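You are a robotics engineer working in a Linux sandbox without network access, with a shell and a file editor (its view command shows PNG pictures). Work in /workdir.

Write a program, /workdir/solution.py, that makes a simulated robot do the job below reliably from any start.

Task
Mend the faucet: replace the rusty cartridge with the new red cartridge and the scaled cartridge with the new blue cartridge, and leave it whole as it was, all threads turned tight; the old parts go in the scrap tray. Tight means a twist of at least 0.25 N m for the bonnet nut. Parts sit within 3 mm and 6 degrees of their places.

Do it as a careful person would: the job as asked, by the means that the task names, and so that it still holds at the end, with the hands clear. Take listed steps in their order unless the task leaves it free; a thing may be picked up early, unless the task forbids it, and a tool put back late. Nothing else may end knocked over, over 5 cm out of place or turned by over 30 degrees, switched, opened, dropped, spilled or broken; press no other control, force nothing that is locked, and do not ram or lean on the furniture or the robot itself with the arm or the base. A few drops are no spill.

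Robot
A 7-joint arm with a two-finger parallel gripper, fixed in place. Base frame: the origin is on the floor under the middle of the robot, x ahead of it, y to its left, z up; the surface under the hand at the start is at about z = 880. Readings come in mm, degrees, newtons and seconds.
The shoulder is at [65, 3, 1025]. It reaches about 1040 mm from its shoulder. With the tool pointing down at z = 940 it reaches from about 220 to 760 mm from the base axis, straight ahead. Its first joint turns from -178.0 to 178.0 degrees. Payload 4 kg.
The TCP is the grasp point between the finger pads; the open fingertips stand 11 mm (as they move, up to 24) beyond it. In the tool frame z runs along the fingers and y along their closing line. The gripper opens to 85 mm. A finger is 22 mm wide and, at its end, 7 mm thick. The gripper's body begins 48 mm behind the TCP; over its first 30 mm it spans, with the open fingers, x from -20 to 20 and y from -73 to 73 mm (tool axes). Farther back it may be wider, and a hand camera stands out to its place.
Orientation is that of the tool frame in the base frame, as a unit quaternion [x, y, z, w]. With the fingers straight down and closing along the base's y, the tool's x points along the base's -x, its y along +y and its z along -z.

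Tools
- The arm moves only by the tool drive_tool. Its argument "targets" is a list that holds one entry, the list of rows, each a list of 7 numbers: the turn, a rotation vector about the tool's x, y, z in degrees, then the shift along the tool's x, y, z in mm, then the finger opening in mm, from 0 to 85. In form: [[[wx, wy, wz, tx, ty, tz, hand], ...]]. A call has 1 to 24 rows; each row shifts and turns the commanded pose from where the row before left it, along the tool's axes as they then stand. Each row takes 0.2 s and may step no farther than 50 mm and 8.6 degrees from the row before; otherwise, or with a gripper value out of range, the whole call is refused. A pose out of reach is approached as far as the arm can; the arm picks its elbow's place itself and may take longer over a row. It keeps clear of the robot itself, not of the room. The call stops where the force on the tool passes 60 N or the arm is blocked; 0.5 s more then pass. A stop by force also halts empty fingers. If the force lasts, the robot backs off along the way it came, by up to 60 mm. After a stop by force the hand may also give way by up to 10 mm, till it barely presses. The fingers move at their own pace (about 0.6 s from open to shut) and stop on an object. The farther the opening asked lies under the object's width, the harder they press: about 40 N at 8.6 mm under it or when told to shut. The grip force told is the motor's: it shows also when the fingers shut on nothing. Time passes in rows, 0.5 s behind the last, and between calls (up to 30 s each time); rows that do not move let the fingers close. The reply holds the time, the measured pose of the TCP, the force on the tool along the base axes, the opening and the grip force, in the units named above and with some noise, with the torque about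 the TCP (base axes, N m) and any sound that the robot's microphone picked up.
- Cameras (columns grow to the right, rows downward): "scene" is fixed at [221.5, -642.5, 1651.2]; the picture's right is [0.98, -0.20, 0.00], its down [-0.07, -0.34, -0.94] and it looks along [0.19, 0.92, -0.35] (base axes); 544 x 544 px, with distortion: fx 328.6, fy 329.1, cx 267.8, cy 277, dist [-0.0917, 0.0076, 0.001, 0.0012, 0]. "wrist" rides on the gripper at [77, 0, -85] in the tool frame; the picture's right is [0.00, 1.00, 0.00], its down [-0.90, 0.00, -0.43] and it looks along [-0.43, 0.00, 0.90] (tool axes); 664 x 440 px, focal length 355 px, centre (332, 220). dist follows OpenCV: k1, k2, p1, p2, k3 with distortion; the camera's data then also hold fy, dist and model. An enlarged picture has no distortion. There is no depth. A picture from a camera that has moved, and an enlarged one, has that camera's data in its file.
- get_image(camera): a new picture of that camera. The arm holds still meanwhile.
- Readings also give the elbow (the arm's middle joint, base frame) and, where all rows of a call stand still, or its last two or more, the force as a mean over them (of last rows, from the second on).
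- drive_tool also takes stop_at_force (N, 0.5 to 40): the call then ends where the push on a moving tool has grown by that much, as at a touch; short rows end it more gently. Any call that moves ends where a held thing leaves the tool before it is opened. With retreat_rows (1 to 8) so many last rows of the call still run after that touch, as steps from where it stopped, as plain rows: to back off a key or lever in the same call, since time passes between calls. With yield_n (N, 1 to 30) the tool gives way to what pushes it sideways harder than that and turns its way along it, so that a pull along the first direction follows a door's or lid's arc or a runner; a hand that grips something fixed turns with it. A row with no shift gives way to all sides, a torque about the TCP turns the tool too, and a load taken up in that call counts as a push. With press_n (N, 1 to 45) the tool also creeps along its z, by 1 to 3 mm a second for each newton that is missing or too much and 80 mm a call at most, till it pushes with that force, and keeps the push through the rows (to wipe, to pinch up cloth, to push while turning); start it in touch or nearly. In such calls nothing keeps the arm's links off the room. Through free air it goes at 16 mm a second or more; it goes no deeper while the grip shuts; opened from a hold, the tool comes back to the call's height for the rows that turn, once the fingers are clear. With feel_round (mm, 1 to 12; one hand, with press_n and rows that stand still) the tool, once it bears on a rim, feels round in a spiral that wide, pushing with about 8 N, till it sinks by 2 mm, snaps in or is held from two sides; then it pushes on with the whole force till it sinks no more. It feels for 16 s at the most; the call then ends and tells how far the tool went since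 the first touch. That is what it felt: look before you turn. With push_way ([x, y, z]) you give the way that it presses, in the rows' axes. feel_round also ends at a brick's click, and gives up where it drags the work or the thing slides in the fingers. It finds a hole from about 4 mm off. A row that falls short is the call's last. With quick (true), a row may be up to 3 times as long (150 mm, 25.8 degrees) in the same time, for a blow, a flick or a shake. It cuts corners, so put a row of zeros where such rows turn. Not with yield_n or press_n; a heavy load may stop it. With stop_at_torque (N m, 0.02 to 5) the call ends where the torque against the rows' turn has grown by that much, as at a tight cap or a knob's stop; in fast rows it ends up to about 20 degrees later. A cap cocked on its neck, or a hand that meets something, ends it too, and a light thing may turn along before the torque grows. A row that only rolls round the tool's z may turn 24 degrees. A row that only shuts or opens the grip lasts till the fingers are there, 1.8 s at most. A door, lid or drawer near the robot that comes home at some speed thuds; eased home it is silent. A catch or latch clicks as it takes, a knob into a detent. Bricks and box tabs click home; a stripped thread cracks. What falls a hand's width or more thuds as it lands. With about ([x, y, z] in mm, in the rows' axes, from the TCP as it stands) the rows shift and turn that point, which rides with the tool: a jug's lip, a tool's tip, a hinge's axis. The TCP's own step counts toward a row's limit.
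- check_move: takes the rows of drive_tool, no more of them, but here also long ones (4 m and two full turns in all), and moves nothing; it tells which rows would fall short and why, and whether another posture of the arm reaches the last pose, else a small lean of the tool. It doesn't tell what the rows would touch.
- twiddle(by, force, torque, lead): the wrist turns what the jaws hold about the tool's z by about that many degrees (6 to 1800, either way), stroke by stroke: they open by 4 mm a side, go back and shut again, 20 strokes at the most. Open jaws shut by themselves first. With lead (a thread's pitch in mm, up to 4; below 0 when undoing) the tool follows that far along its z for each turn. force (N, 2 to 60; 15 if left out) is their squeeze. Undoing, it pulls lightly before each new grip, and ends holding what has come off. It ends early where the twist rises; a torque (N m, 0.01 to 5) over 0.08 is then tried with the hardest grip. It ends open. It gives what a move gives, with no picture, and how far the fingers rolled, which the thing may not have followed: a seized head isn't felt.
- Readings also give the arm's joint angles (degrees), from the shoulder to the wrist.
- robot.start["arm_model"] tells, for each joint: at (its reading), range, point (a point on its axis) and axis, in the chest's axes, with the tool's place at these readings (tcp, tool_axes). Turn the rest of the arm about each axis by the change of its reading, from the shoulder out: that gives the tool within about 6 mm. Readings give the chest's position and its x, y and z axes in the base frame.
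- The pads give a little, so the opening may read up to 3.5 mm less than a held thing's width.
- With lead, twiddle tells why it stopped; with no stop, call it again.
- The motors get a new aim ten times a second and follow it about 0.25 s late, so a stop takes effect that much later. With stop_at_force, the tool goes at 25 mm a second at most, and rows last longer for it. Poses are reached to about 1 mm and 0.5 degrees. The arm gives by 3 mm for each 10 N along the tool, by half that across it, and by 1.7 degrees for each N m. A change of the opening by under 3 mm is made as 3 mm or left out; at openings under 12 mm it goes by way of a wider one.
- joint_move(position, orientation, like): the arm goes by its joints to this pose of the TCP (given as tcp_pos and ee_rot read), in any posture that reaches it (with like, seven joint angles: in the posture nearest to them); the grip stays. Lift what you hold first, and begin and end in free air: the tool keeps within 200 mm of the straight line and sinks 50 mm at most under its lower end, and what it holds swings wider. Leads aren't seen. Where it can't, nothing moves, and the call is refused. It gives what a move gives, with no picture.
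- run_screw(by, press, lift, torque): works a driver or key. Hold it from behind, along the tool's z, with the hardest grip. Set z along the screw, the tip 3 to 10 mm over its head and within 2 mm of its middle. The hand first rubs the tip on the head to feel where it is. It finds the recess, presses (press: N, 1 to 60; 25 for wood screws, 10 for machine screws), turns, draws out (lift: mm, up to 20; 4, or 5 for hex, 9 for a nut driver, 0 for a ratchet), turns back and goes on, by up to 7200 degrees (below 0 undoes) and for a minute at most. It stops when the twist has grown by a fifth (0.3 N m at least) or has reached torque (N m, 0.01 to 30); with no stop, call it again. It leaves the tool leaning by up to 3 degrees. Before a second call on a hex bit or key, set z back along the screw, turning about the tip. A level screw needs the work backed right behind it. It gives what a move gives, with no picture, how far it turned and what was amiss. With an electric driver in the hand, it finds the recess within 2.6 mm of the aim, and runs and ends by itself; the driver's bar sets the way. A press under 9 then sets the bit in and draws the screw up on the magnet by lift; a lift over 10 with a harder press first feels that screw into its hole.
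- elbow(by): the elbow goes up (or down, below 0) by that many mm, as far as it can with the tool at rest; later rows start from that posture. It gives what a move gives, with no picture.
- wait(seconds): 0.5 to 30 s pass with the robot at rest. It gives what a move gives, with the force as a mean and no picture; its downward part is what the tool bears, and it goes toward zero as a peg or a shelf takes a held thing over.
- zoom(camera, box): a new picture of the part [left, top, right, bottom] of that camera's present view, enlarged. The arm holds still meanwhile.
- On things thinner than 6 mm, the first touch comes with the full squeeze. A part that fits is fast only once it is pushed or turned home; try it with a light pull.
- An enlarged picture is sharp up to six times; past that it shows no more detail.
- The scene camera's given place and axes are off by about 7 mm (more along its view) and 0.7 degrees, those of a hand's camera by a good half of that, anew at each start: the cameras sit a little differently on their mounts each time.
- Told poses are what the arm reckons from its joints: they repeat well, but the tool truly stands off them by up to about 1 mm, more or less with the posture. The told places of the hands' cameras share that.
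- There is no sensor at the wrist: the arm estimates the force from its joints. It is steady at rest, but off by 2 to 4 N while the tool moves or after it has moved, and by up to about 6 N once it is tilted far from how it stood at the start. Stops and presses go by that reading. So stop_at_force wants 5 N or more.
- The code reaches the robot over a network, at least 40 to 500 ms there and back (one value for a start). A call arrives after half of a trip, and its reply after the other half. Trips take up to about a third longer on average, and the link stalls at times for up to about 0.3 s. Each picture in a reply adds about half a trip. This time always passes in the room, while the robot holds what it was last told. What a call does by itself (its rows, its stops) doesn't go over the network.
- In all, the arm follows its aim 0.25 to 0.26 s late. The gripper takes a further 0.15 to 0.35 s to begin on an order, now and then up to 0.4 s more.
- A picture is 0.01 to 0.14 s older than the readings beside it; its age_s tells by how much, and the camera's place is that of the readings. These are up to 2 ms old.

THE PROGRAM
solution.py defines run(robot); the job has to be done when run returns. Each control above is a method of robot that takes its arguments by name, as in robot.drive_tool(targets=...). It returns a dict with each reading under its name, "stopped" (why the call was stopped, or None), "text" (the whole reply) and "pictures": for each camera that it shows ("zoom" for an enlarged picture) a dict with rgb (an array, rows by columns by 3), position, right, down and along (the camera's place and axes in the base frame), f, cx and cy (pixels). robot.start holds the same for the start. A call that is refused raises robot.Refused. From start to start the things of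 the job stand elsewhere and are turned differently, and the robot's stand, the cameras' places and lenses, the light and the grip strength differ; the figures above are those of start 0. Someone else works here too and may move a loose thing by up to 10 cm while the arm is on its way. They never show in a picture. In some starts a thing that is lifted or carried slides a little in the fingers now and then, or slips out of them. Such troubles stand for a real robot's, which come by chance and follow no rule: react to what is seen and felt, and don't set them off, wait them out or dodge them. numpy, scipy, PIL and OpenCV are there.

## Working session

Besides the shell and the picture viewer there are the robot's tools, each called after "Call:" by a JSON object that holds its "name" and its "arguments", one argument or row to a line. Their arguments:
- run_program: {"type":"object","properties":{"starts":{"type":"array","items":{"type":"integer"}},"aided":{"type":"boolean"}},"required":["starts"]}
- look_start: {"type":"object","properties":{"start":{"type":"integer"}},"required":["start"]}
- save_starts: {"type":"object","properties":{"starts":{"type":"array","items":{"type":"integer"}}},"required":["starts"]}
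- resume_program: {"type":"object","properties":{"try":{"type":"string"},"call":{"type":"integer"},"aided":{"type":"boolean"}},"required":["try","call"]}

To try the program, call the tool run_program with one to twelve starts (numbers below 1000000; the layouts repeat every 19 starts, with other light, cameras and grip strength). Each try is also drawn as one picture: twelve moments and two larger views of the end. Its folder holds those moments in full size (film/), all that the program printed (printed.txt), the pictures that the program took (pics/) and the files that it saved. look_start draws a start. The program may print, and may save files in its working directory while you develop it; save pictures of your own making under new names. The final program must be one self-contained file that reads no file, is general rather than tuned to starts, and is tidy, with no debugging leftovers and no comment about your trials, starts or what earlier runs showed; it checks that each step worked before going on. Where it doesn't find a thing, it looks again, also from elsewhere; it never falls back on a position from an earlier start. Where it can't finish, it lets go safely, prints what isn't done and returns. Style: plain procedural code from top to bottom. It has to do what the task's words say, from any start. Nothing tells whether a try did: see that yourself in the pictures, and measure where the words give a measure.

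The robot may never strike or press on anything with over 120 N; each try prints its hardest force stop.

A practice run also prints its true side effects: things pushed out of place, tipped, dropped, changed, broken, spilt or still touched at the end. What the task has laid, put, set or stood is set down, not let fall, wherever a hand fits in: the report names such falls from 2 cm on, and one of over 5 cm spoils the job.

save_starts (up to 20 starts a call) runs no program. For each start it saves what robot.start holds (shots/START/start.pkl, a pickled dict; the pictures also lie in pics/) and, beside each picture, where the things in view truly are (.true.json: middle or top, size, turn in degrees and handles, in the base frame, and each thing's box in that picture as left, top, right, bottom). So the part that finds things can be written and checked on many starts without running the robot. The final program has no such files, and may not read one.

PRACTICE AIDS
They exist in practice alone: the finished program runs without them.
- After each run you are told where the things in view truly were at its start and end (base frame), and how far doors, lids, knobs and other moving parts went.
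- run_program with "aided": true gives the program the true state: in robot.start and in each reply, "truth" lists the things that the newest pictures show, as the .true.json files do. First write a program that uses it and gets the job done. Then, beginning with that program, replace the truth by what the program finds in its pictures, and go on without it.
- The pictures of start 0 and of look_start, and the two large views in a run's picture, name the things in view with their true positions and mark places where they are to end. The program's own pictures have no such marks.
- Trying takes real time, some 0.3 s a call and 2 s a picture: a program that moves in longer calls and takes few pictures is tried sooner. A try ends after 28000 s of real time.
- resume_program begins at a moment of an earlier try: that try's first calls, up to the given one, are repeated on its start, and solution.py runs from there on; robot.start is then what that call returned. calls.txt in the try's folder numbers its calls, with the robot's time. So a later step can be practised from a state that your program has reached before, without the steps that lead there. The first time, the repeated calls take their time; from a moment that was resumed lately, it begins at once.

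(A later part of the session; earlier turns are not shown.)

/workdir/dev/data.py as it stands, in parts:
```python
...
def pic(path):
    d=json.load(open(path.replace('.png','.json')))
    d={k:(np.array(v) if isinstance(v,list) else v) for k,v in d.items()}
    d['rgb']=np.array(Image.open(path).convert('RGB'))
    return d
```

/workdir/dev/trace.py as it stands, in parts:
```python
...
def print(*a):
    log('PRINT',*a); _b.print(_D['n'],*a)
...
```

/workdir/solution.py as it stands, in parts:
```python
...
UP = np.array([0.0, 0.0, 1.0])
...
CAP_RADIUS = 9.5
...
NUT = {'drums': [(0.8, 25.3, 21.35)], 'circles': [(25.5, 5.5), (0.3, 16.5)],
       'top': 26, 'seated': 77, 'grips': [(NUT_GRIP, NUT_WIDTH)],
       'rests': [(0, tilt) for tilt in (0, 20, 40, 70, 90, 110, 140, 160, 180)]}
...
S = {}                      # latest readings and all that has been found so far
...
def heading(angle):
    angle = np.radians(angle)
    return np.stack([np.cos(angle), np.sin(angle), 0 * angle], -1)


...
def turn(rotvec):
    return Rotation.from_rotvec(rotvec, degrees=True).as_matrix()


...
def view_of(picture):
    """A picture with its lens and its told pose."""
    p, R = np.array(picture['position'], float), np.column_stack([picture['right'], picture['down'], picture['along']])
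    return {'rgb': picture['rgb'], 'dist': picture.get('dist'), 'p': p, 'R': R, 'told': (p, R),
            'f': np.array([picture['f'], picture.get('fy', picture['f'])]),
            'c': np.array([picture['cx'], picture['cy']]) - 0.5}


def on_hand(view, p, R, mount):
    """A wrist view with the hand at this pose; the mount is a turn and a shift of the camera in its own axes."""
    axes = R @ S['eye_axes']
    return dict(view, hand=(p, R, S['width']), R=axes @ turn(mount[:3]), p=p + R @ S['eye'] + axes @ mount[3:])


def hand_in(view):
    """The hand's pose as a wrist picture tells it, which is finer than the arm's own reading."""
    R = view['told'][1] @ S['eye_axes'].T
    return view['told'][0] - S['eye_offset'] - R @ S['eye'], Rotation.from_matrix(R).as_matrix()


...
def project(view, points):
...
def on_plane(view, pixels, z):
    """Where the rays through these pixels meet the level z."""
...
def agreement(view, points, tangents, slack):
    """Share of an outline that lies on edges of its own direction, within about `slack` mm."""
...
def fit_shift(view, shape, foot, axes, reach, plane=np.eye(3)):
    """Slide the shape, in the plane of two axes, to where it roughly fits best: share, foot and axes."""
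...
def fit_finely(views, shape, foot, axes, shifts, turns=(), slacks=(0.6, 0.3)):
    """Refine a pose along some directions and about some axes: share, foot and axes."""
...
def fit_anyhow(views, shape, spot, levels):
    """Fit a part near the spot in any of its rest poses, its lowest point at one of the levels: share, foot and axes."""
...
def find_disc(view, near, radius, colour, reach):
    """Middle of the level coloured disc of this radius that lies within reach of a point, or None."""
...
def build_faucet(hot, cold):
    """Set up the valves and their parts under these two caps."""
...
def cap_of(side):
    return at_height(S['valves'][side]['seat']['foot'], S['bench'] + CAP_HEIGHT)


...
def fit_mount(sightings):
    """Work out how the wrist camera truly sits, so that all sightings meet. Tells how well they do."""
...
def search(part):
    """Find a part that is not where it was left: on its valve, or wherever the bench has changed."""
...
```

View /workdir/runs/054_start1308/film.png

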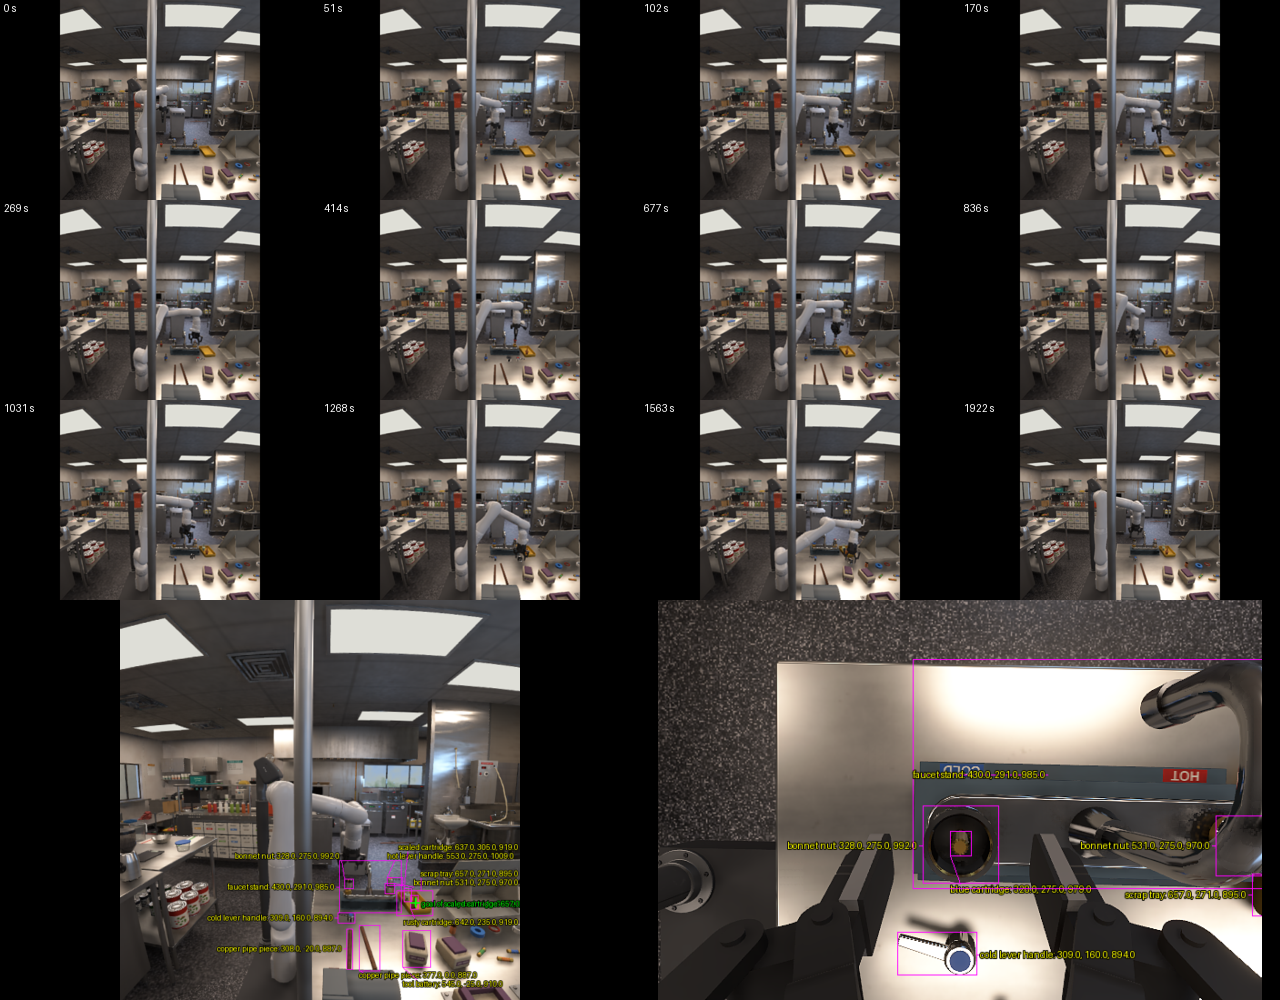

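View /workdir/runs/054_start1310/film.png

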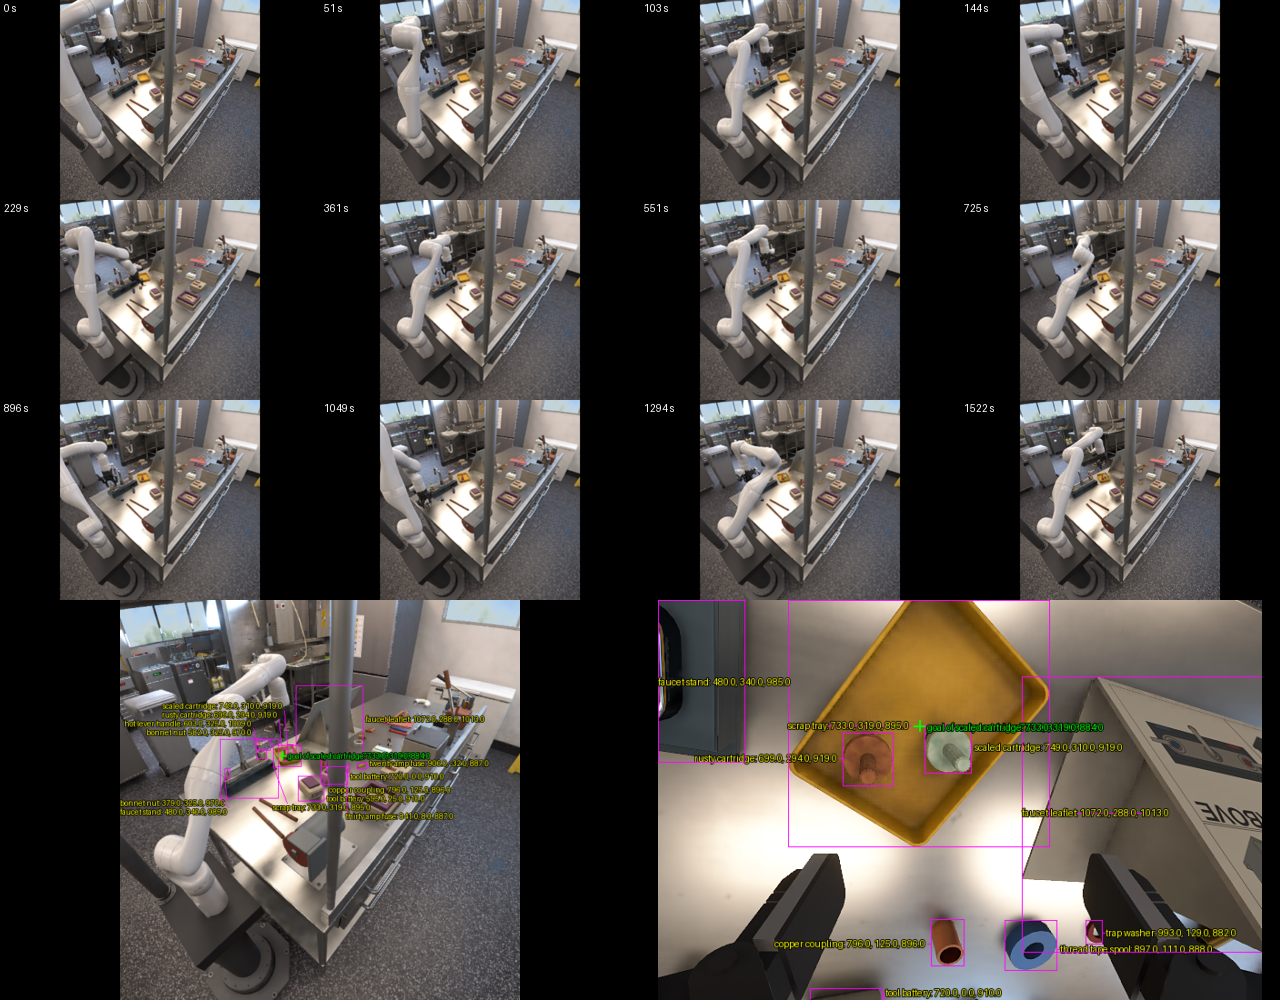

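```bash
cd /workdir && md5sum solution.py old/solution_final_053.py; ls runs/054_start1308/pics/*.png | tail -95 | xargs -n1 basename | tr '\n' ' '; cat dev/mont.py; ls runs/054_start1310/film; ls runs/054_start1310/pics/*.png | tail -6
```

```text
fac43bc64c9d5700a0c1766a467382bb  solution.py
fac43bc64c9d5700a0c1766a467382bb  old/solution_final_053.py
273_zoom.png 278_zoom.png 282_zoom.png 286_zoom.png 288_zoom.png 300_zoom.png 309_zoom.png 312_zoom.png 318_zoom.png 322_zoom.png 337_zoom.png 344_zoom.png 416_zoom.png 419_zoom.png 421_zoom.png 424_zoom.png 441_zoom.png 451_zoom.png 477_zoom.png 480_zoom.png 482_wrist.png 484_zoom.png 502_zoom.png 510_zoom.png 512_zoom.png 581_zoom.png 583_zoom.png 586_wrist.png 589_zoom.png 607_zoom.png 616_zoom.png 619_zoom.png 622_wrist.png 626_zoom.png 642_zoom.png 643_wrist.png 650_zoom.png 654_zoom.png 657_zoom.png 659_zoom.png 662_zoom.png 665_zoom.png 678_zoom.png 688_zoom.png 691_zoom.png 694_zoom.png 697_zoom.png 713_wrist.png 716_wrist.png 718_wrist.png 720_wrist.png 722_wrist.png 725_wrist.png 728_zoom.png 731_zoom.png 735_zoom.png 738_zoom.png 740_zoom.png 744_zoom.png 759_zoom.png 766_wrist.png 769_zoom.png 778_zoom.png 781_zoom.png 784_zoom.png 801_zoom.png 808_wrist.png 814_zoom.png 823_zoom.png 826_zoom.png 829_zoom.png 841_zoom.png 848_wrist.png 851_zoom.png 864_zoom.png 867_zoom.png 870_zoom.png 881_zoom.png 885_wrist.png 890_zoom.png 898_zoom.png 901_zoom.png 904_zoom.png 915_zoom.png 921_wrist.png 924_zoom.png 933_zoom.png 936_zoom.png 939_zoom.png 955_zoom.png 963_wrist.png 967_zoom.png 983_zoom.png 986_zoom.png 990_zoom.png import sys,glob
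from PIL import Image, ImageDraw
out=sys.argv[1]; cols=int(sys.argv[2]); fs=sys.argv[3:]
ims=[Image.open(f).convert('RGB') for f in fs]
w=max(i.width for i in ims); h=max(i.height for i in ims)
W=Image.new('RGB',(w*cols,h*((len(ims)+cols-1)//cols)))
for i,(im,f) in enumerate(zip(ims,fs)):
    ImageDraw.Draw(im).text((3,3),f.replace('runs/','').replace('pics/',''),fill=(0,255,0))
    W.paste(im,(w*(i%cols),h*(i//cols)))
if W.width>2000: W=W.resize((2000,W.height*2000//W.width),Image.LANCZOS)
W.save(out)
00_0s.png
01_51s.png
02_103s.png
03_144s.png
04_229s.png
05_361s.png
06_551s.png
07_725s.png
08_896s.png
09_1049s.png
10_1294s.png
11_1522s.png
runs/054_start1310/pics/850_zoom.png
runs/054_start1310/pics/852_zoom.png
runs/054_start1310/pics/865_zoom.png
runs/054_start1310/pics/868_wrist.png
runs/054_start1310/pics/872_zoom.png
runs/054_start1310/pics/875_zoom.png
```

```bash
cd /workdir && P=runs/054_start1308/pics; python3 dev/mont.py /tmp/m.png 3 $P/697_zoom.png $P/728_zoom.png $P/731_zoom.png $P/735_zoom.png $P/738_zoom.png $P/744_zoom.png $P/759_zoom.png $P/769_zoom.png runs/054_start1310/pics/852_zoom.png; cat src/e_fit.py
```

```text
# ---------------------------------------------------------------- fitting outlines

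def edge_field(view, blur):
    """Thin edges as doubled-angle vectors, blurred so that a clear edge reads 1 along its line."""
    if 'edges' not in view:
        light = light_and_slope(view)[0]
        dx, dy = cv2.Sobel(light, -1, 1, 0) / 8, cv2.Sobel(light, -1, 0, 1) / 8
        field = np.dstack([(dx * dx - dy * dy).mean(-1), (2 * dx * dy).mean(-1)])
        size = np.linalg.norm(field, axis=-1) + 1e-9
        half = np.arctan2(field[..., 1], field[..., 0]) / 2
        across = np.dstack([np.cos(half), np.sin(half)])
        pixels = np.dstack(np.meshgrid(np.arange(size.shape[1]), np.arange(size.shape[0])))
        crest = (size >= sample(size, pixels + across)) & (size > sample(size, pixels - across))
        weight = crest * size / (size + 0.06 ** 2) * np.abs(across).max(-1) ** -1
        view['edges'] = {0: (field * (weight / size)[..., None]).astype(np.float32)}
    blur = round(blur * 2) / 2
    if blur not in view['edges']:
        view['edges'][blur] = cv2.GaussianBlur(view['edges'][0], (0, 0), blur) * np.float32(2.5 * blur)
    return view['edges'][blur]


def lever_edges(shape):
    """Points and tangents along the rim of the shape's lever, if it has one."""
    points, tangents = [np.zeros((0, 3))], [np.zeros((0, 3))]
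    corners = shape.get('lever', ())
    for start, end in zip(corners, corners[1:]):
        points.append(np.linspace(start, end, int(np.linalg.norm(end - start) / 1.5) + 2))
        tangents.append(np.tile(unit(end - start), (len(points[-1]), 1)))
    return np.vstack(points), np.vstack(tangents)


def outline(shape, eye):
    """Points and tangents of the shape's edges that show from the eye, all in the shape's axes."""
    points, tangents = ([edges] for edges in lever_edges(shape))
    circles = list(shape['circles'])
    off_axis = max(np.hypot(eye[0], eye[1]), 1.0)
    for low, high, radius in shape['drums']:
        circles += [(low, radius), (high, radius)]
        graze = np.degrees(np.arccos(min(radius / off_axis, 1.0)))
        heights = np.arange(low + 1, high, 2.0 * np.linalg.norm(eye) / off_axis)
        for side in (-graze, graze) if graze > 30 else ():
            points.append(radius * heading(bearing(eye) + side) + heights[:, None] * UP)
            tangents.append(np.tile(UP, (len(heights), 1)))
    for height, radius in circles:
        ring = heading(np.linspace(0, 360, int(radius * 2.5) + 12, endpoint=False))
        if shape is HANDLE and height == shape['drums'][-1][1]:         # its shoulder is rounded
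            ring = ring[ring @ unit(eye * [1, 1, 0]) < 0.25 + (eye[2] > 0.97 * np.linalg.norm(eye))]
        points.append(radius * ring + height * UP)
        tangents.append(np.cross(UP, ring))
    points, tangents = np.vstack(points), np.vstack(tangents)
    sight = (eye - points) / np.linalg.norm(eye - points, axis=1, keepdims=True)
    rays = points[:, None] + np.arange(0.8, 75, 1.2)[:, None] * sight[:, None]
    out = np.hypot(rays[..., 0], rays[..., 1])
    shows = np.ones(len(points), bool)
    for low, high, radius in shape['drums']:
        shows &= ~((out < radius - 0.25) & (rays[..., 2] > low + 0.1) & (rays[..., 2] < high - 0.1)).any(1)
    return points[shows], tangents[shows]


def in_sight(view, points):
    """Which points lie in the picture and not behind the hand's own fingers."""
    p, R, width = view['hand']
    eye, local = (view['p'] - p) @ R, (points - p) @ R
    rays = local[:, None] + np.linspace(0, 0.9, 60)[:, None] * (eye - local)[:, None]
    x, y, z = np.abs(rays[..., 0]), np.abs(rays[..., 1]) - width / 2, rays[..., 2] - fingertip(width)
    pad = (x < 12) & (y > -0.5) & (y < 15) & (z < 1)
    link = (x < 20) & (y > 2) & (y < 45) & (z < -36)
    return in_picture(view, project(view, points), 4) & ~(pad | link).any(1)


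def seen_outline(view, shape, foot, axes):
    """The outline in the base frame, as far as it is in sight."""
    points, tangents = outline(shape, (view['p'] - foot) @ axes)
    points, tangents = foot + points @ axes.T, tangents @ axes.T
    shows = in_sight(view, points)
    return points[shows], tangents[shows]


def agreement(view, points, tangents, slack):
    """Share of an outline that lies on edges of its own direction, within about `slack` mm."""
    pixels = project(view, points)
    along = project(view, points + 0.5 * tangents) - pixels
    x, y = along[..., 0], along[..., 1]
    wanted = np.stack([y * y - x * x, -2 * x * y], -1) / (x * x + y * y + 1e-9)[..., None]
    depth = (points.reshape(-1, 3).mean(0) - view['p']) @ view['R'][:, 2]
    field = edge_field(view, np.clip(slack * view['f'][0] / max(depth, 50), 1, 12))
    return np.clip((sample(field, pixels) * wanted).sum(-1), -0.5, 1).mean(-1)


def fit_shift(view, shape, foot, axes, reach, plane=np.eye(3)):
    """Slide the shape, in the plane of two axes, to where it roughly fits best: share, foot and axes."""
    points, tangents = seen_outline(view, shape, foot, axes)
    if len(points) < 30:
        return 0.0, foot, axes
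    pitch = max(0.75, reach / 16)
    shifts = level_grid(np.zeros(3), reach, pitch).reshape(-1, 3) @ plane.T
    shares = agreement(view, points + shifts[:, None], tangents, 0.7 * pitch)
    return float(shares.max()), foot + shifts[shares.argmax()], axes


def fit_finely(views, shape, foot, axes, shifts, turns=(), slacks=(0.6, 0.3)):
    """Refine a pose along some directions and about some axes: share, foot and axes."""
    share, count = 0.0, len(shifts)
    shifts, turns = np.reshape(shifts, (-1, 3)), np.reshape(turns, (-1, 3))
    for slack in slacks:
        outlines = [(view, *seen_outline(view, shape, foot, axes)) for view in views]
        outlines = [entry for entry in outlines if len(entry[1]) >= 30]
        if not outlines:
            return 0.0, foot, axes
        middle = outlines[0][1].mean(0)

        def misfit(x):
            Q, moved = turn(2 * x[count:] @ turns), middle + x[:count] @ shifts
            return -np.mean([agreement(view, moved + (points - middle) @ Q.T, tangents @ Q.T, slack)
                             for view, points, tangents in outlines])

        simplex = slack * np.eye(count + len(turns) + 1, count + len(turns), -1)
        best = minimize(misfit, simplex[0], method='Nelder-Mead',
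                        options={'initial_simplex': simplex, 'xatol': 0.03, 'fatol': 1e-3})
        Q = turn(2 * best.x[count:] @ turns)
        share, foot, axes = -best.fun, middle + best.x[:count] @ shifts + Q @ (foot - middle), Q @ axes
    return share, foot, axes


def fit_lever(view, foot, axes, reach):
    """The handle's axes, spun by up to `reach` to where its lever shows."""
    points, tangents = lever_edges(HANDLE)
    spun = np.array([axes @ turn(angle * UP) for angle in np.arange(-reach, reach + 0.5, 1.0)]).transpose(0, 2, 1)
    return spun[agreement(view, foot + points @ spun, tangents @ spun, 0.6).argmax()].T


def fit_nearby(view, shape, foot, axes, reach):
    """Fit a part that is within reach of where it is thought to be, on the same level: share, foot and axes."""
    level = np.eye(3)[:2]
    if shape is HANDLE and axes[2, 2] > 0.999:
        hub = {key: shape[key] for key in ('drums', 'circles')}
        foot = fit_shift(view, hub, foot, axes, reach)[1]
        return fit_finely([view], shape, foot, fit_lever(view, foot, axes, 180), level, [UP])
    return fit_finely([view], shape, *fit_shift(view, shape, foot, axes, reach)[1:], level)


def fit_anyhow(views, shape, spot, levels):
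    """Fit a part near the spot in any of its rest poses, its lowest point at one of the levels: share, foot and axes."""
    shifts = np.vstack([level_grid(level * UP, 24, 2.4).reshape(-1, 3) for level in levels])
    fits = []
    for spin, tilt in shape['rests']:
        rough = []
        for yaw in range(0, 360, 10) if tilt % 180 or shape is HANDLE else [0]:
            axes = Rotation.from_euler('zyz', [spin, tilt, yaw], degrees=True).as_matrix()
            points = part_points(shape, np.zeros(3), axes)
            foot = at_height(spot - axes[:, 2] * min(shape['top'] / 2, 25), -points[:, 2].min())
            shares = np.zeros(len(shifts))
            for view in views:
                points, tangents = seen_outline(view, shape, foot + shifts.mean(0), axes)
                if len(points) >= 30:
                    shares += agreement(view, points[::3] + (shifts - shifts.mean(0))[:, None], tangents[::3], 1.5)
            rough.append((shares.max(), foot + shifts[shares.argmax()], axes))
        fits += sorted(rough, key=lambda fit: -fit[0])[:3]
    fits = [fit_finely(views, shape, foot, axes, np.eye(3), axes.T[:3 if shape is HANDLE else 2], (1.2, 0.6, 0.3))
            for _, foot, axes in sorted(fits, key=lambda fit: -fit[0])[:14]]
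    return max(fits, key=by_first)
```

View /tmp/m.png

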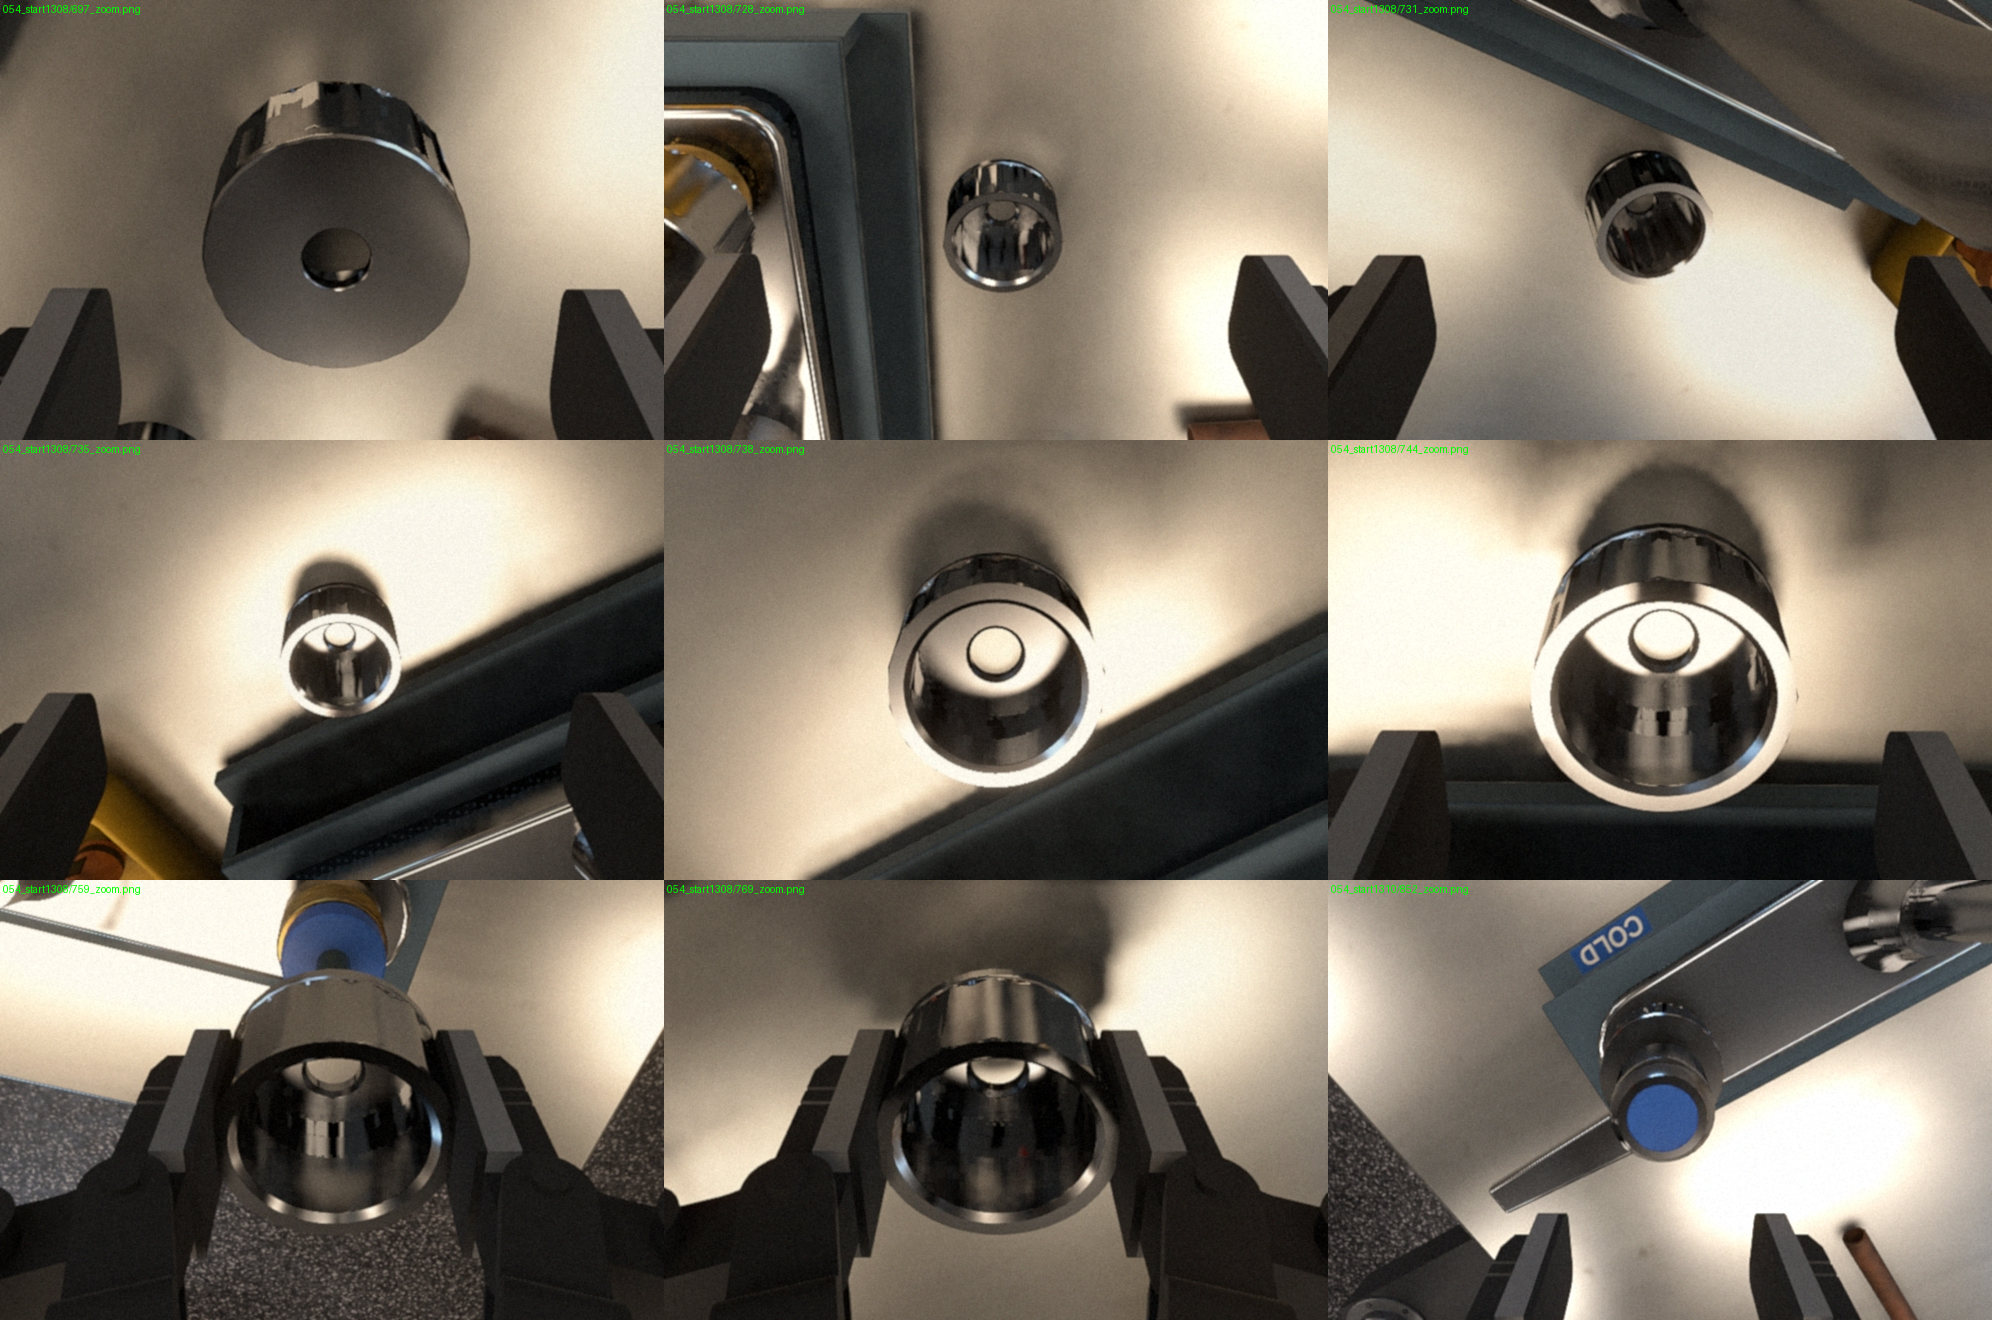

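```bash
cd /workdir && P=runs/054_start1308/pics; cat $P/728_zoom.json; echo; cat $P/713_wrist.json; echo; ls $P | grep png | head -24 | tr '\n' ' '; echo; cat dev/data.py | head -40; grep -l "fit_anyhow" dev/*.py; grep -h "fit_anyhow\|identify" runs/0[2-4]*/log.txt | grep -i -B1 "identify -> True.*bonnet\|T\[.*tilt1[0-9][0-9]" | grep -i "tilt1[4-9]" | head -20
```

```text
{"position": [624.0, 190.8, 1101.1], "right": [0.0004, -1.0, 0.0045], "down": [-0.9005, 0.0016, 0.435], "along": [-0.435, -0.0042, -0.9005], "f": 646.0, "cx": 332.0, "cy": 158.2, "age_s": 0.015}
{"position": [648.3, 369.7, 1198.9], "right": [0.4977, -0.867, -0.0226], "down": [-0.8507, -0.4931, 0.1825], "along": [-0.1693, -0.0716, -0.9829], "f": 355.3, "cx": 332.0, "cy": 220.0, "age_s": 0.026}
000_scene.png 000_wrist.png 002_scene.png 003_wrist.png 006_wrist.png 009_wrist.png 013_wrist.png 017_wrist.png 020_wrist.png 024_wrist.png 027_wrist.png 030_wrist.png 034_wrist.png 038_wrist.png 042_wrist.png 044_wrist.png 048_wrist.png 071_wrist.png 074_wrist.png 078_wrist.png 080_wrist.png 084_wrist.png 086_wrist.png 090_wrist.png 
import pickle, json, numpy as np, glob, os
from PIL import Image
def start(s):
    d=pickle.load(open(f'/workdir/shots/{s}/start.pkl','rb'))
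    T={}
    for c in ('scene','wrist'):
        for t in json.load(open(f'/workdir/shots/{s}/pics/000_{c}.true.json'))['things']:
            T.setdefault(t['name'],[])
            if not any(t.get('centre')==u.get('centre') for u in T[t['name']]): T[t['name']].append(t)
    return d,T
def valves(T):
    out={}
    for k in ('hot','cold'):
        h=np.array(T[k+' lever handle'][0]['centre'])
        out[k]=min((np.array(n['centre']) for n in T['bonnet nut']),key=lambda n:np.linalg.norm(n-h))
    return out
def pic(path):
    d=json.load(open(path.replace('.png','.json')))
    d={k:(np.array(v) if isinstance(v,list) else v) for k,v in d.items()}
    d['rgb']=np.array(Image.open(path).convert('RGB'))
    return d
dev/trace.py
 250   390      identify cold bonnet nut [389.65 214.92 898.35] -> True astray T[388.0, 214.0, 893.0] yaw81.0 tilt180 z[880.0, 906.0] cpu4.6
 151   209      identify cold handle [ 203.73 -269.5   898.1 ] -> True astray T[191.0, -259.0, 900.0] yaw105.0 tilt167 z[878.0, 923.0] cpu8.3
 167   243    identify cold handle [ 196.21 -280.74  895.34] -> True astray T[191.0, -259.0, 900.0] yaw105.0 tilt167 z[878.0, 923.0] cpu7.9
 144   248      identify cold handle [579.79 -94.63 897.95] -> True astray T[575.0, -72.0, 894.0] yaw106.0 tilt180 z[880.0, 908.0] cpu7.6
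 157   285    identify cold handle [581.4  -91.82 895.67] -> True astray T[575.0, -72.0, 894.0] yaw106.0 tilt180 z[880.0, 908.0] cpu8.3
 169   318    identify cold handle [581.06 -92.84 894.66] -> True astray T[575.0, -72.0, 894.0] yaw106.0 tilt180 z[880.0, 908.0] cpu8.4
 182   352    identify cold handle [581.23 -92.85 894.75] -> True astray T[575.0, -72.0, 894.0] yaw106.0 tilt180 z[880.0, 908.0] cpu8.1
 194   384    identify cold handle [580.67 -92.01 894.43] -> True astray T[575.0, -72.0, 894.0] yaw106.0 tilt180 z[880.0, 908.0] cpu8.4
 205   415    identify cold handle [581.06 -92.34 894.3 ] -> True astray T[575.0, -72.0, 894.0] yaw106.0 tilt180 z[880.0, 908.0] cpu8.2
 217   448    identify cold handle [581.05 -92.28 894.58] -> True astray T[575.0, -72.0, 894.0] yaw106.0 tilt180 z[880.0, 908.0] cpu8.2
 231   483    identify cold handle [581.13 -92.47 894.73] -> True astray T[575.0, -72.0, 894.0] yaw106.0 tilt180 z[880.0, 908.0] cpu7.7
 242   513    identify cold handle [580.77 -92.51 894.93] -> True astray T[575.0, -72.0, 894.0] yaw106.0 tilt180 z[880.0, 908.0] cpu8.3
 256   548    identify cold handle [580.9  -92.02 894.11] -> True astray T[575.0, -72.0, 894.0] yaw106.0 tilt180 z[880.0, 908.0] cpu8.1
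 269   582    identify cold handle [580.98 -92.06 894.22] -> True astray T[575.0, -72.0, 894.0] yaw106.0 tilt180 z[880.0, 908.0] cpu8.1
 397   551      identify hot bonnet nut [511.15  40.43 896.45] -> True astray T[506.0, 39.0, 893.0] yaw-172.0 tilt180 z[880.0, 906.0] cpu5.7
 787  1173      identify cold handle [570.1   70.2  897.85] -> True astray T[589.0, 64.0, 894.0] yaw-7.0 tilt180 z[880.0, 908.0] cpu7.9
 821  1245    identify cold handle [586.13  56.2  894.1 ] -> True astray T[562.0, 60.0, 894.0] yaw148.0 tilt180 z[880.0, 908.0] cpu7.8
 858  1312    identify cold handle [596.14  46.21 894.1 ] -> True astray T[580.0, 64.0, 894.0] yaw154.0 tilt180 z[880.0, 908.0] cpu8.5
 899  1385    identify cold handle [616.14  46.24 894.1 ] -> True astray T[600.0, 62.0, 894.0] yaw152.0 tilt180 z[880.0, 908.0] cpu7.9
 937  1452    identify cold handle [626.14  46.26 894.1 ] -> True astray T[610.0, 63.0, 894.0] yaw155.0 tilt180 z[880.0, 908.0] cpu8.2
```

```bash
cd /workdir && for f in $(grep -l "fit_anyhow" dev/*.py | grep -v trace | tail -2); do echo "== $f"; cat $f | head -50; done; sed -n 40,80p dev/y3.py; ls dev/y*.py; cat dev/y4.py dev/y5.py | head -70
```

```text
SEED=3
dev/y0.py
dev/y1.py
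dev/y2.py
dev/y3.py
dev/y4.py
dev/y5.py
dev/y6.py

def _run(robot):
    p=np.array(robot.start['tcp_pos'])
    for run_,n,key in RESUMES:
        T=_pk.loads(_pk.load(open(f'/workdir/runs/{run_}/snap.pkl','rb'))[n])
        if np.linalg.norm(T['p']-p)<5: break
    restore(robot,run_,n); note(robot.start)
    for q in S['parts']: q.setdefault('tries',0)
    try:
        side,k,place=key
        bring(S['valves'][side][k],place); print('DONE')
    except Trouble as t: print('FAILED',t)
RESUMES=[('037_start26',635,('cold','new','cold')),('037_start24',765,('cold','handle','cold'))]

def jm(p,R,like):
    try: note(S['robot'].joint_move(position=list(map(float,p)),like=list(map(float,like)),orientation=list(map(float,Rotation.from_matrix(R).as_quat())))); return True
    except S['robot'].Refused as e: return False
def _run(robot):
    restore(robot,'039_start24',1128); note(robot.start)
    for b in S['survey'][:2]:
        travel(*b['hand'][:2])
    for yaw in (75,-100,140,30):
      for r,h,lean in ((500,380,55),(450,330,45)):
        q=at_height(SHOULDER+r*heading(9),S['bench']+h); Q=hand_axes(yaw,-lean*heading(99))
        if S['joints'][5]>0:
            move(q,Q); j=S['joints'].round()
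            if not jm(q,Q,[azimuth(q),0,0,75,170,-30,wrap(last_joint(q,Q)+180)]): log('noflip',S['joints']); continue
            log('flip',j,S['joints'].round())
        move(np.array([505.,97,1060]),hand_axes(yaw)); log('low',S['joints'].round())
        try: cross_to(q,Q)
        except Trouble as t: log('T',t)
        j=S['joints'].round()
        ok=jm(q,Q,[azimuth(q),10,0,75,0,95,last_joint(q,Q)])
        log(yaw,r,h,j,ok,S['joints'].round())
```

```bash
cd /workdir && cat > dev/n1.py <<'E'
import sys,glob,json,pickle; sys.path[:0]=['/workdir','/workdir/dev']
import numpy as np, cv2
import solution as s
from solution import *
from data import pic
np.set_printoptions(precision=2,suppress=True,linewidth=200)
P='/workdir/runs/054_start1308/pics/'
S.update(bench=880.,mount=np.zeros(6),width=85,eye=np.array([77.,0,-85]),eye_offset=np.zeros(3),
         eye_axes=np.column_stack([[0,1,0],[-.9005,0,-.435],[-.435,0,.9005]]))
def load(n,width=85):
    v=view_of(pic(glob.glob(P+'%03d_*.png'%n)[0])); S['width']=width
    p,R=hand_in(v); v['reading']=(p,R)
    return on_hand(v,p,R,S['mount'])
build_faucet(np.array([531.6,275,0]),np.array([328.4,275,0]))
sg=[]
for n in (9,13,17,20,24,27,30,34,38,42,44,48):
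    v=load(n)
    for i,side in enumerate(S['valves']):
        c=find_disc(v,cap_of(side),CAP_RADIUS,S['valves'][side]['colour'],25)
        if c is not None: sg.append((i,v,project(v,c)))
print(len(sg),fit_mount(sg),S['mount'],cap_of('hot'),cap_of('cold'))
def views_(): return [load(n) for n in (728,731,735)]
if __name__=='__main__':
    views=views_()
    spot=on_plane(views[0],views[0]['c']*0+[338,225],895); print(spot)
    for inner in (16.5,17,17.5,18,18.5,19):
        sh=dict(NUT,circles=[(25.5,5.5),(0.3,inner)])
        out=[]
        for rest in (0,180):
            r=fit_anyhow(views,dict(sh,rests=[(0,rest)]),spot,np.array([880.]))
            out.append('%d: %.3f %s %s'%(rest,r[0],r[1],r[2][:,2]))
        print(inner,*out)
    foot,axes=r[1],r[2]
    # radial profile of edges on the open end, in closer pictures
    for n in (728,731,735,738,744):
        v=load(n,60 if n==744 else 85)
        sh,f,a=fit_finely([v],dict(NUT,circles=[]),*fit_shift(v,dict(NUT,circles=[]),foot,axes,3)[1:],np.eye(3)[:2])
        ring=heading(np.arange(0,360,4.))
        for h in (0,0.8,1.5):
            print(n,h,' '.join('%.1f:%.2f'%(q,agreement(v,f+(q*ring+h*UP)@a.T,np.cross(UP,ring)@a.T,0.25)) for q in np.arange(15.5,22.1,0.5)))
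E
python3 dev/n1.py
```

```text
15 0.7552355137484235 [-0.08  0.17 -0.21 -1.24  2.99  3.37] [ 532.41  274.27 1023.5 ] [ 329.21  274.44 1023.5 ]
[493.08 187.85 895.  ]
16.5 0: 0.576 [492.32 187.85 880.92] [ 0. -0.  1.] 180: 0.568 [492.56 187.78 906.62] [-0.01  0.   -1.  ]
17 0: 0.576 [492.32 187.85 880.92] [ 0. -0.  1.] 180: 0.576 [492.55 187.71 906.92] [-0.  0. -1.]
17.5 0: 0.576 [492.32 187.85 880.92] [ 0. -0.  1.] 180: 0.663 [492.26 187.85 907.11] [ 0.01 -0.   -1.  ]
18 0: 0.576 [492.32 187.85 880.92] [ 0. -0.  1.] 180: 0.721 [492.36 187.81 906.96] [-0.01  0.   -1.  ]
18.5 0: 0.576 [492.32 187.85 880.92] [ 0. -0.  1.] 180: 0.649 [492.47 187.76 906.82] [-0.01  0.   -1.  ]
19 0: 0.576 [492.32 187.85 880.92] [ 0. -0.  1.] 180: 0.532 [492.46 187.78 906.95] [-0.01 -0.   -1.  ]
728 0 15.5:0.28 16.0:0.25 16.5:0.15 17.0:0.20 17.5:0.41 18.0:0.60 18.5:0.50 19.0:0.21 19.5:0.06 20.0:0.19 20.5:0.55 21.0:0.70 21.5:0.39 22.0:0.10
728 0.8 15.5:0.18 16.0:0.28 16.5:0.34 17.0:0.34 17.5:0.31 18.0:0.47 18.5:0.56 19.0:0.27 19.5:0.06 20.0:0.09 20.5:0.39 21.0:0.75 21.5:0.57 22.0:0.14
728 1.5 15.5:0.11 16.0:0.19 16.5:0.47 17.0:0.50 17.5:0.33 18.0:0.36 18.5:0.39 19.0:0.30 19.5:0.20 20.0:0.16 20.5:0.28 21.0:0.55 21.5:0.56 22.0:0.32
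731 0 15.5:0.20 16.0:0.22 16.5:0.18 17.0:0.25 17.5:0.56 18.0:0.77 18.5:0.44 19.0:0.10 19.5:0.00 20.0:0.02 20.5:0.18 21.0:0.41 21.5:0.47 22.0:0.25
731 0.8 15.5:0.11 16.0:0.20 16.5:0.26 17.0:0.24 17.5:0.57 18.0:0.83 18.5:0.49 19.0:0.10 19.5:0.00 20.0:0.00 20.5:0.19 21.0:0.54 21.5:0.51 22.0:0.16
731 1.5 15.5:0.04 16.0:0.15 16.5:0.32 17.0:0.44 17.5:0.55 18.0:0.57 18.5:0.46 19.0:0.24 19.5:0.07 20.0:0.07 20.5:0.28 21.0:0.48 21.5:0.38 22.0:0.17
735 0 15.5:0.13 16.0:0.18 16.5:0.16 17.0:0.26 17.5:0.62 18.0:0.67 18.5:0.39 19.0:0.19 19.5:0.04 20.0:0.05 20.5:0.26 21.0:0.56 21.5:0.64 22.0:0.41
735 0.8 15.5:0.05 16.0:0.17 16.5:0.27 17.0:0.33 17.5:0.55 18.0:0.74 18.5:0.50 19.0:0.14 19.5:0.00 20.0:0.00 20.5:0.15 21.0:0.58 21.5:0.76 22.0:0.45
735 1.5 15.5:0.01 16.0:0.12 16.5:0.35 17.0:0.43 17.5:0.52 18.0:0.69 18.5:0.45 19.0:0.18 19.5:0.04 20.0:0.02 20.5:0.21 21.0:0.52 21.5:0.59 22.0:0.46
738 0 15.5:0.14 16.0:0.47 16.5:0.45 17.0:0.29 17.5:0.74 18.0:0.88 18.5:0.40 19.0:0.00 19.5:-0.02 20.0:0.00 20.5:0.20 21.0:0.57 21.5:0.52 22.0:0.13
738 0.8 15.5:0.07 16.0:0.28 16.5:0.53 17.0:0.48 17.5:0.55 18.0:0.96 18.5:0.48 19.0:0.01 19.5:-0.02 20.0:-0.03 20.5:0.03 21.0:0.59 21.5:0.70 22.0:0.13
738 1.5 15.5:0.07 16.0:0.12 16.5:0.47 17.0:0.76 17.5:0.48 18.0:0.86 18.5:0.58 19.0:0.08 19.5:-0.00 20.0:-0.05 20.5:0.02 21.0:0.49 21.5:0.67 22.0:0.27
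744 0 15.5:0.34 16.0:0.38 16.5:0.28 17.0:0.17 17.5:0.58 18.0:0.78 18.5:0.45 19.0:0.27 19.5:0.21 20.0:0.09 20.5:0.32 21.0:0.58 21.5:0.44 22.0:0.23
744 0.8 15.5:0.18 16.0:0.38 16.5:0.46 17.0:0.16 17.5:0.36 18.0:0.91 18.5:0.44 19.0:0.19 19.5:0.25 20.0:0.21 20.5:0.09 21.0:0.61 21.5:0.71 22.0:0.12
744 1.5 15.5:0.16 16.0:0.19 16.5:0.46 17.0:0.51 17.5:0.34 18.0:0.57 18.5:0.54 19.0:0.19 19.5:0.20 20.0:0.27 20.5:0.23 21.0:0.49 21.5:0.59 22.0:0.34
```

```bash
cd /workdir && cat > dev/n2.py <<'E'
import sys,glob,json,pickle,re,os; sys.path[:0]=['/workdir','/workdir/dev']
import numpy as np, cv2
from multiprocessing import Pool
import solution as s
from solution import *
from data import pic
np.set_printoptions(precision=2,suppress=True,linewidth=200)
cases=[]
for lg in sorted(glob.glob('/workdir/runs/0*/log.txt')):
    d=os.path.dirname(lg)
    for line in open(lg):
        m=re.match(r'\s*(\d+)\s+\d+\s+identify (\w+) bonnet nut \[(.*?)\] -> (\w+) (\w+) (.*)',line)
        if m and m[4]=='True': cases.append((d,int(m[1]),np.array(m[3].split(),float),m[5],m[6]))
def one(c):
    d,n,spot,place,truth=c
    try:
        meta=pickle.load(open(d+'/meta.pkl','rb'))
        pics=[p for p in sorted(glob.glob(d+'/pics/*.png'),key=lambda p:int(os.path.basename(p).split('_')[0])) if not os.path.basename(p).startswith('000')]
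        keys=sorted(meta)
        if len(keys)!=len(pics): return '%s count %d %d'%(d[-14:],len(keys),len(pics))
        idx=[i for i,k in enumerate(keys) if k<=n][-3:]
        views=[]
        for i in idx:
            m=meta[keys[i]]; S.update({k:m[k] for k in ('eye','eye_axes','eye_offset','width','mount','bench')})
            v=view_of(pic(pics[i])); views.append(on_hand(v,*hand_in(v),S['mount']))
        z=float(re.search(r'z\[([\d.]+)',truth)[1]) if 'z[' in truth else S['bench']
        levels=np.array([z]) if z>S['bench']+3 else np.array([S['bench']])
        out=[]
        for inner in (16.5,18):
            sh=dict(NUT,circles=[(25.5,5.5),(0.5,inner)])
            r=fit_anyhow(views,sh,spot,levels); t=np.degrees(np.arccos(np.clip(r[2][2,2],-1,1)))
            # the same place, end for end
            f=fit_finely(views,sh,r[1]+26*r[2][:,2],r[2]@turn([180,0,0]),np.eye(3),(r[2]@turn([180,0,0])).T[:2],(1.2,.6,.3))
            out.append('%.2f/%.2f t%3.0f'%(r[0],f[0],t))
        return '%s %4d %s | %s %s'%(os.path.basename(d),n,' | '.join(out),place,re.search(r'tilt\d+ z\[.*?\]',truth)[0] if 'tilt' in truth else '-')
    except Exception as e: return '%s %r'%(d[-14:],e)
if __name__=='__main__':
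    print(len(cases))
    with Pool(os.cpu_count()) as p:
        for r in p.imap(one,cases[-70:]): print(r,flush=True)
E
nproc; timeout 570 python3 dev/n2.py
```

```text
2
53
ns/031_start14 count 117 0
ns/031_start14 count 117 0
ns/031_start14 count 117 0
ns/031_start14 count 117 0
ns/031_start14 count 117 0
ns/031_start14 count 117 0
ns/031_start14 count 117 0
ns/031_start14 count 117 0
ns/031_start14 count 117 0
ns/031_start14 count 117 0
ns/031_start14 count 117 0
ns/032_start16 count 81 0
uns/032_start9 count 79 0
uns/035_start1 count 163 0
uns/035_start1 count 163 0
uns/035_start1 count 163 0
uns/035_start1 count 163 0
ns/035_start18 count 208 0
ns/035_start18 count 208 0
ns/035_start18 count 208 0
ns/035_start18 count 208 0
ns/035_start18 count 208 0
ns/035_start18 count 208 0
ns/035_start18 count 208 0
ns/036_start18 count 92 0
ns/036_start18 count 92 0
uns/036_start4 count 129 0
uns/036_start4 count 129 0
uns/036_start5 count 117 0
uns/036_start5 count 117 0
uns/036_start6 count 149 0
uns/036_start6 count 149 0
uns/036_start6 count 149 0
uns/036_start6 count 149 0
uns/036_start6 count 149 0
uns/036_start6 count 149 0
uns/036_start6 count 149 0
uns/036_start6 count 149 0
uns/036_start6 count 149 0
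uns/036_start6 count 149 0
uns/036_start6 count 149 0
ns/037_start11 count 121 0
ns/037_start22 count 120 0
ns/044_start10 count 108 0
ns/044_start10 count 108 0
ns/044_start12 count 108 0
ns/044_start24 count 125 0
ns/045_start62 count 152 0
ns/045_start62 count 152 0
ns/045_start62 count 152 0
ns/045_start67 count 121 0
046_start75  360 0.83/0.58 t  1 | 0.83/0.56 t  1 | bench tilt0 z[880.0, 906.0]
046_start77  305 0.76/0.51 t  0 | 0.76/0.51 t  0 | bench tilt0 z[880.0, 906.0]
```

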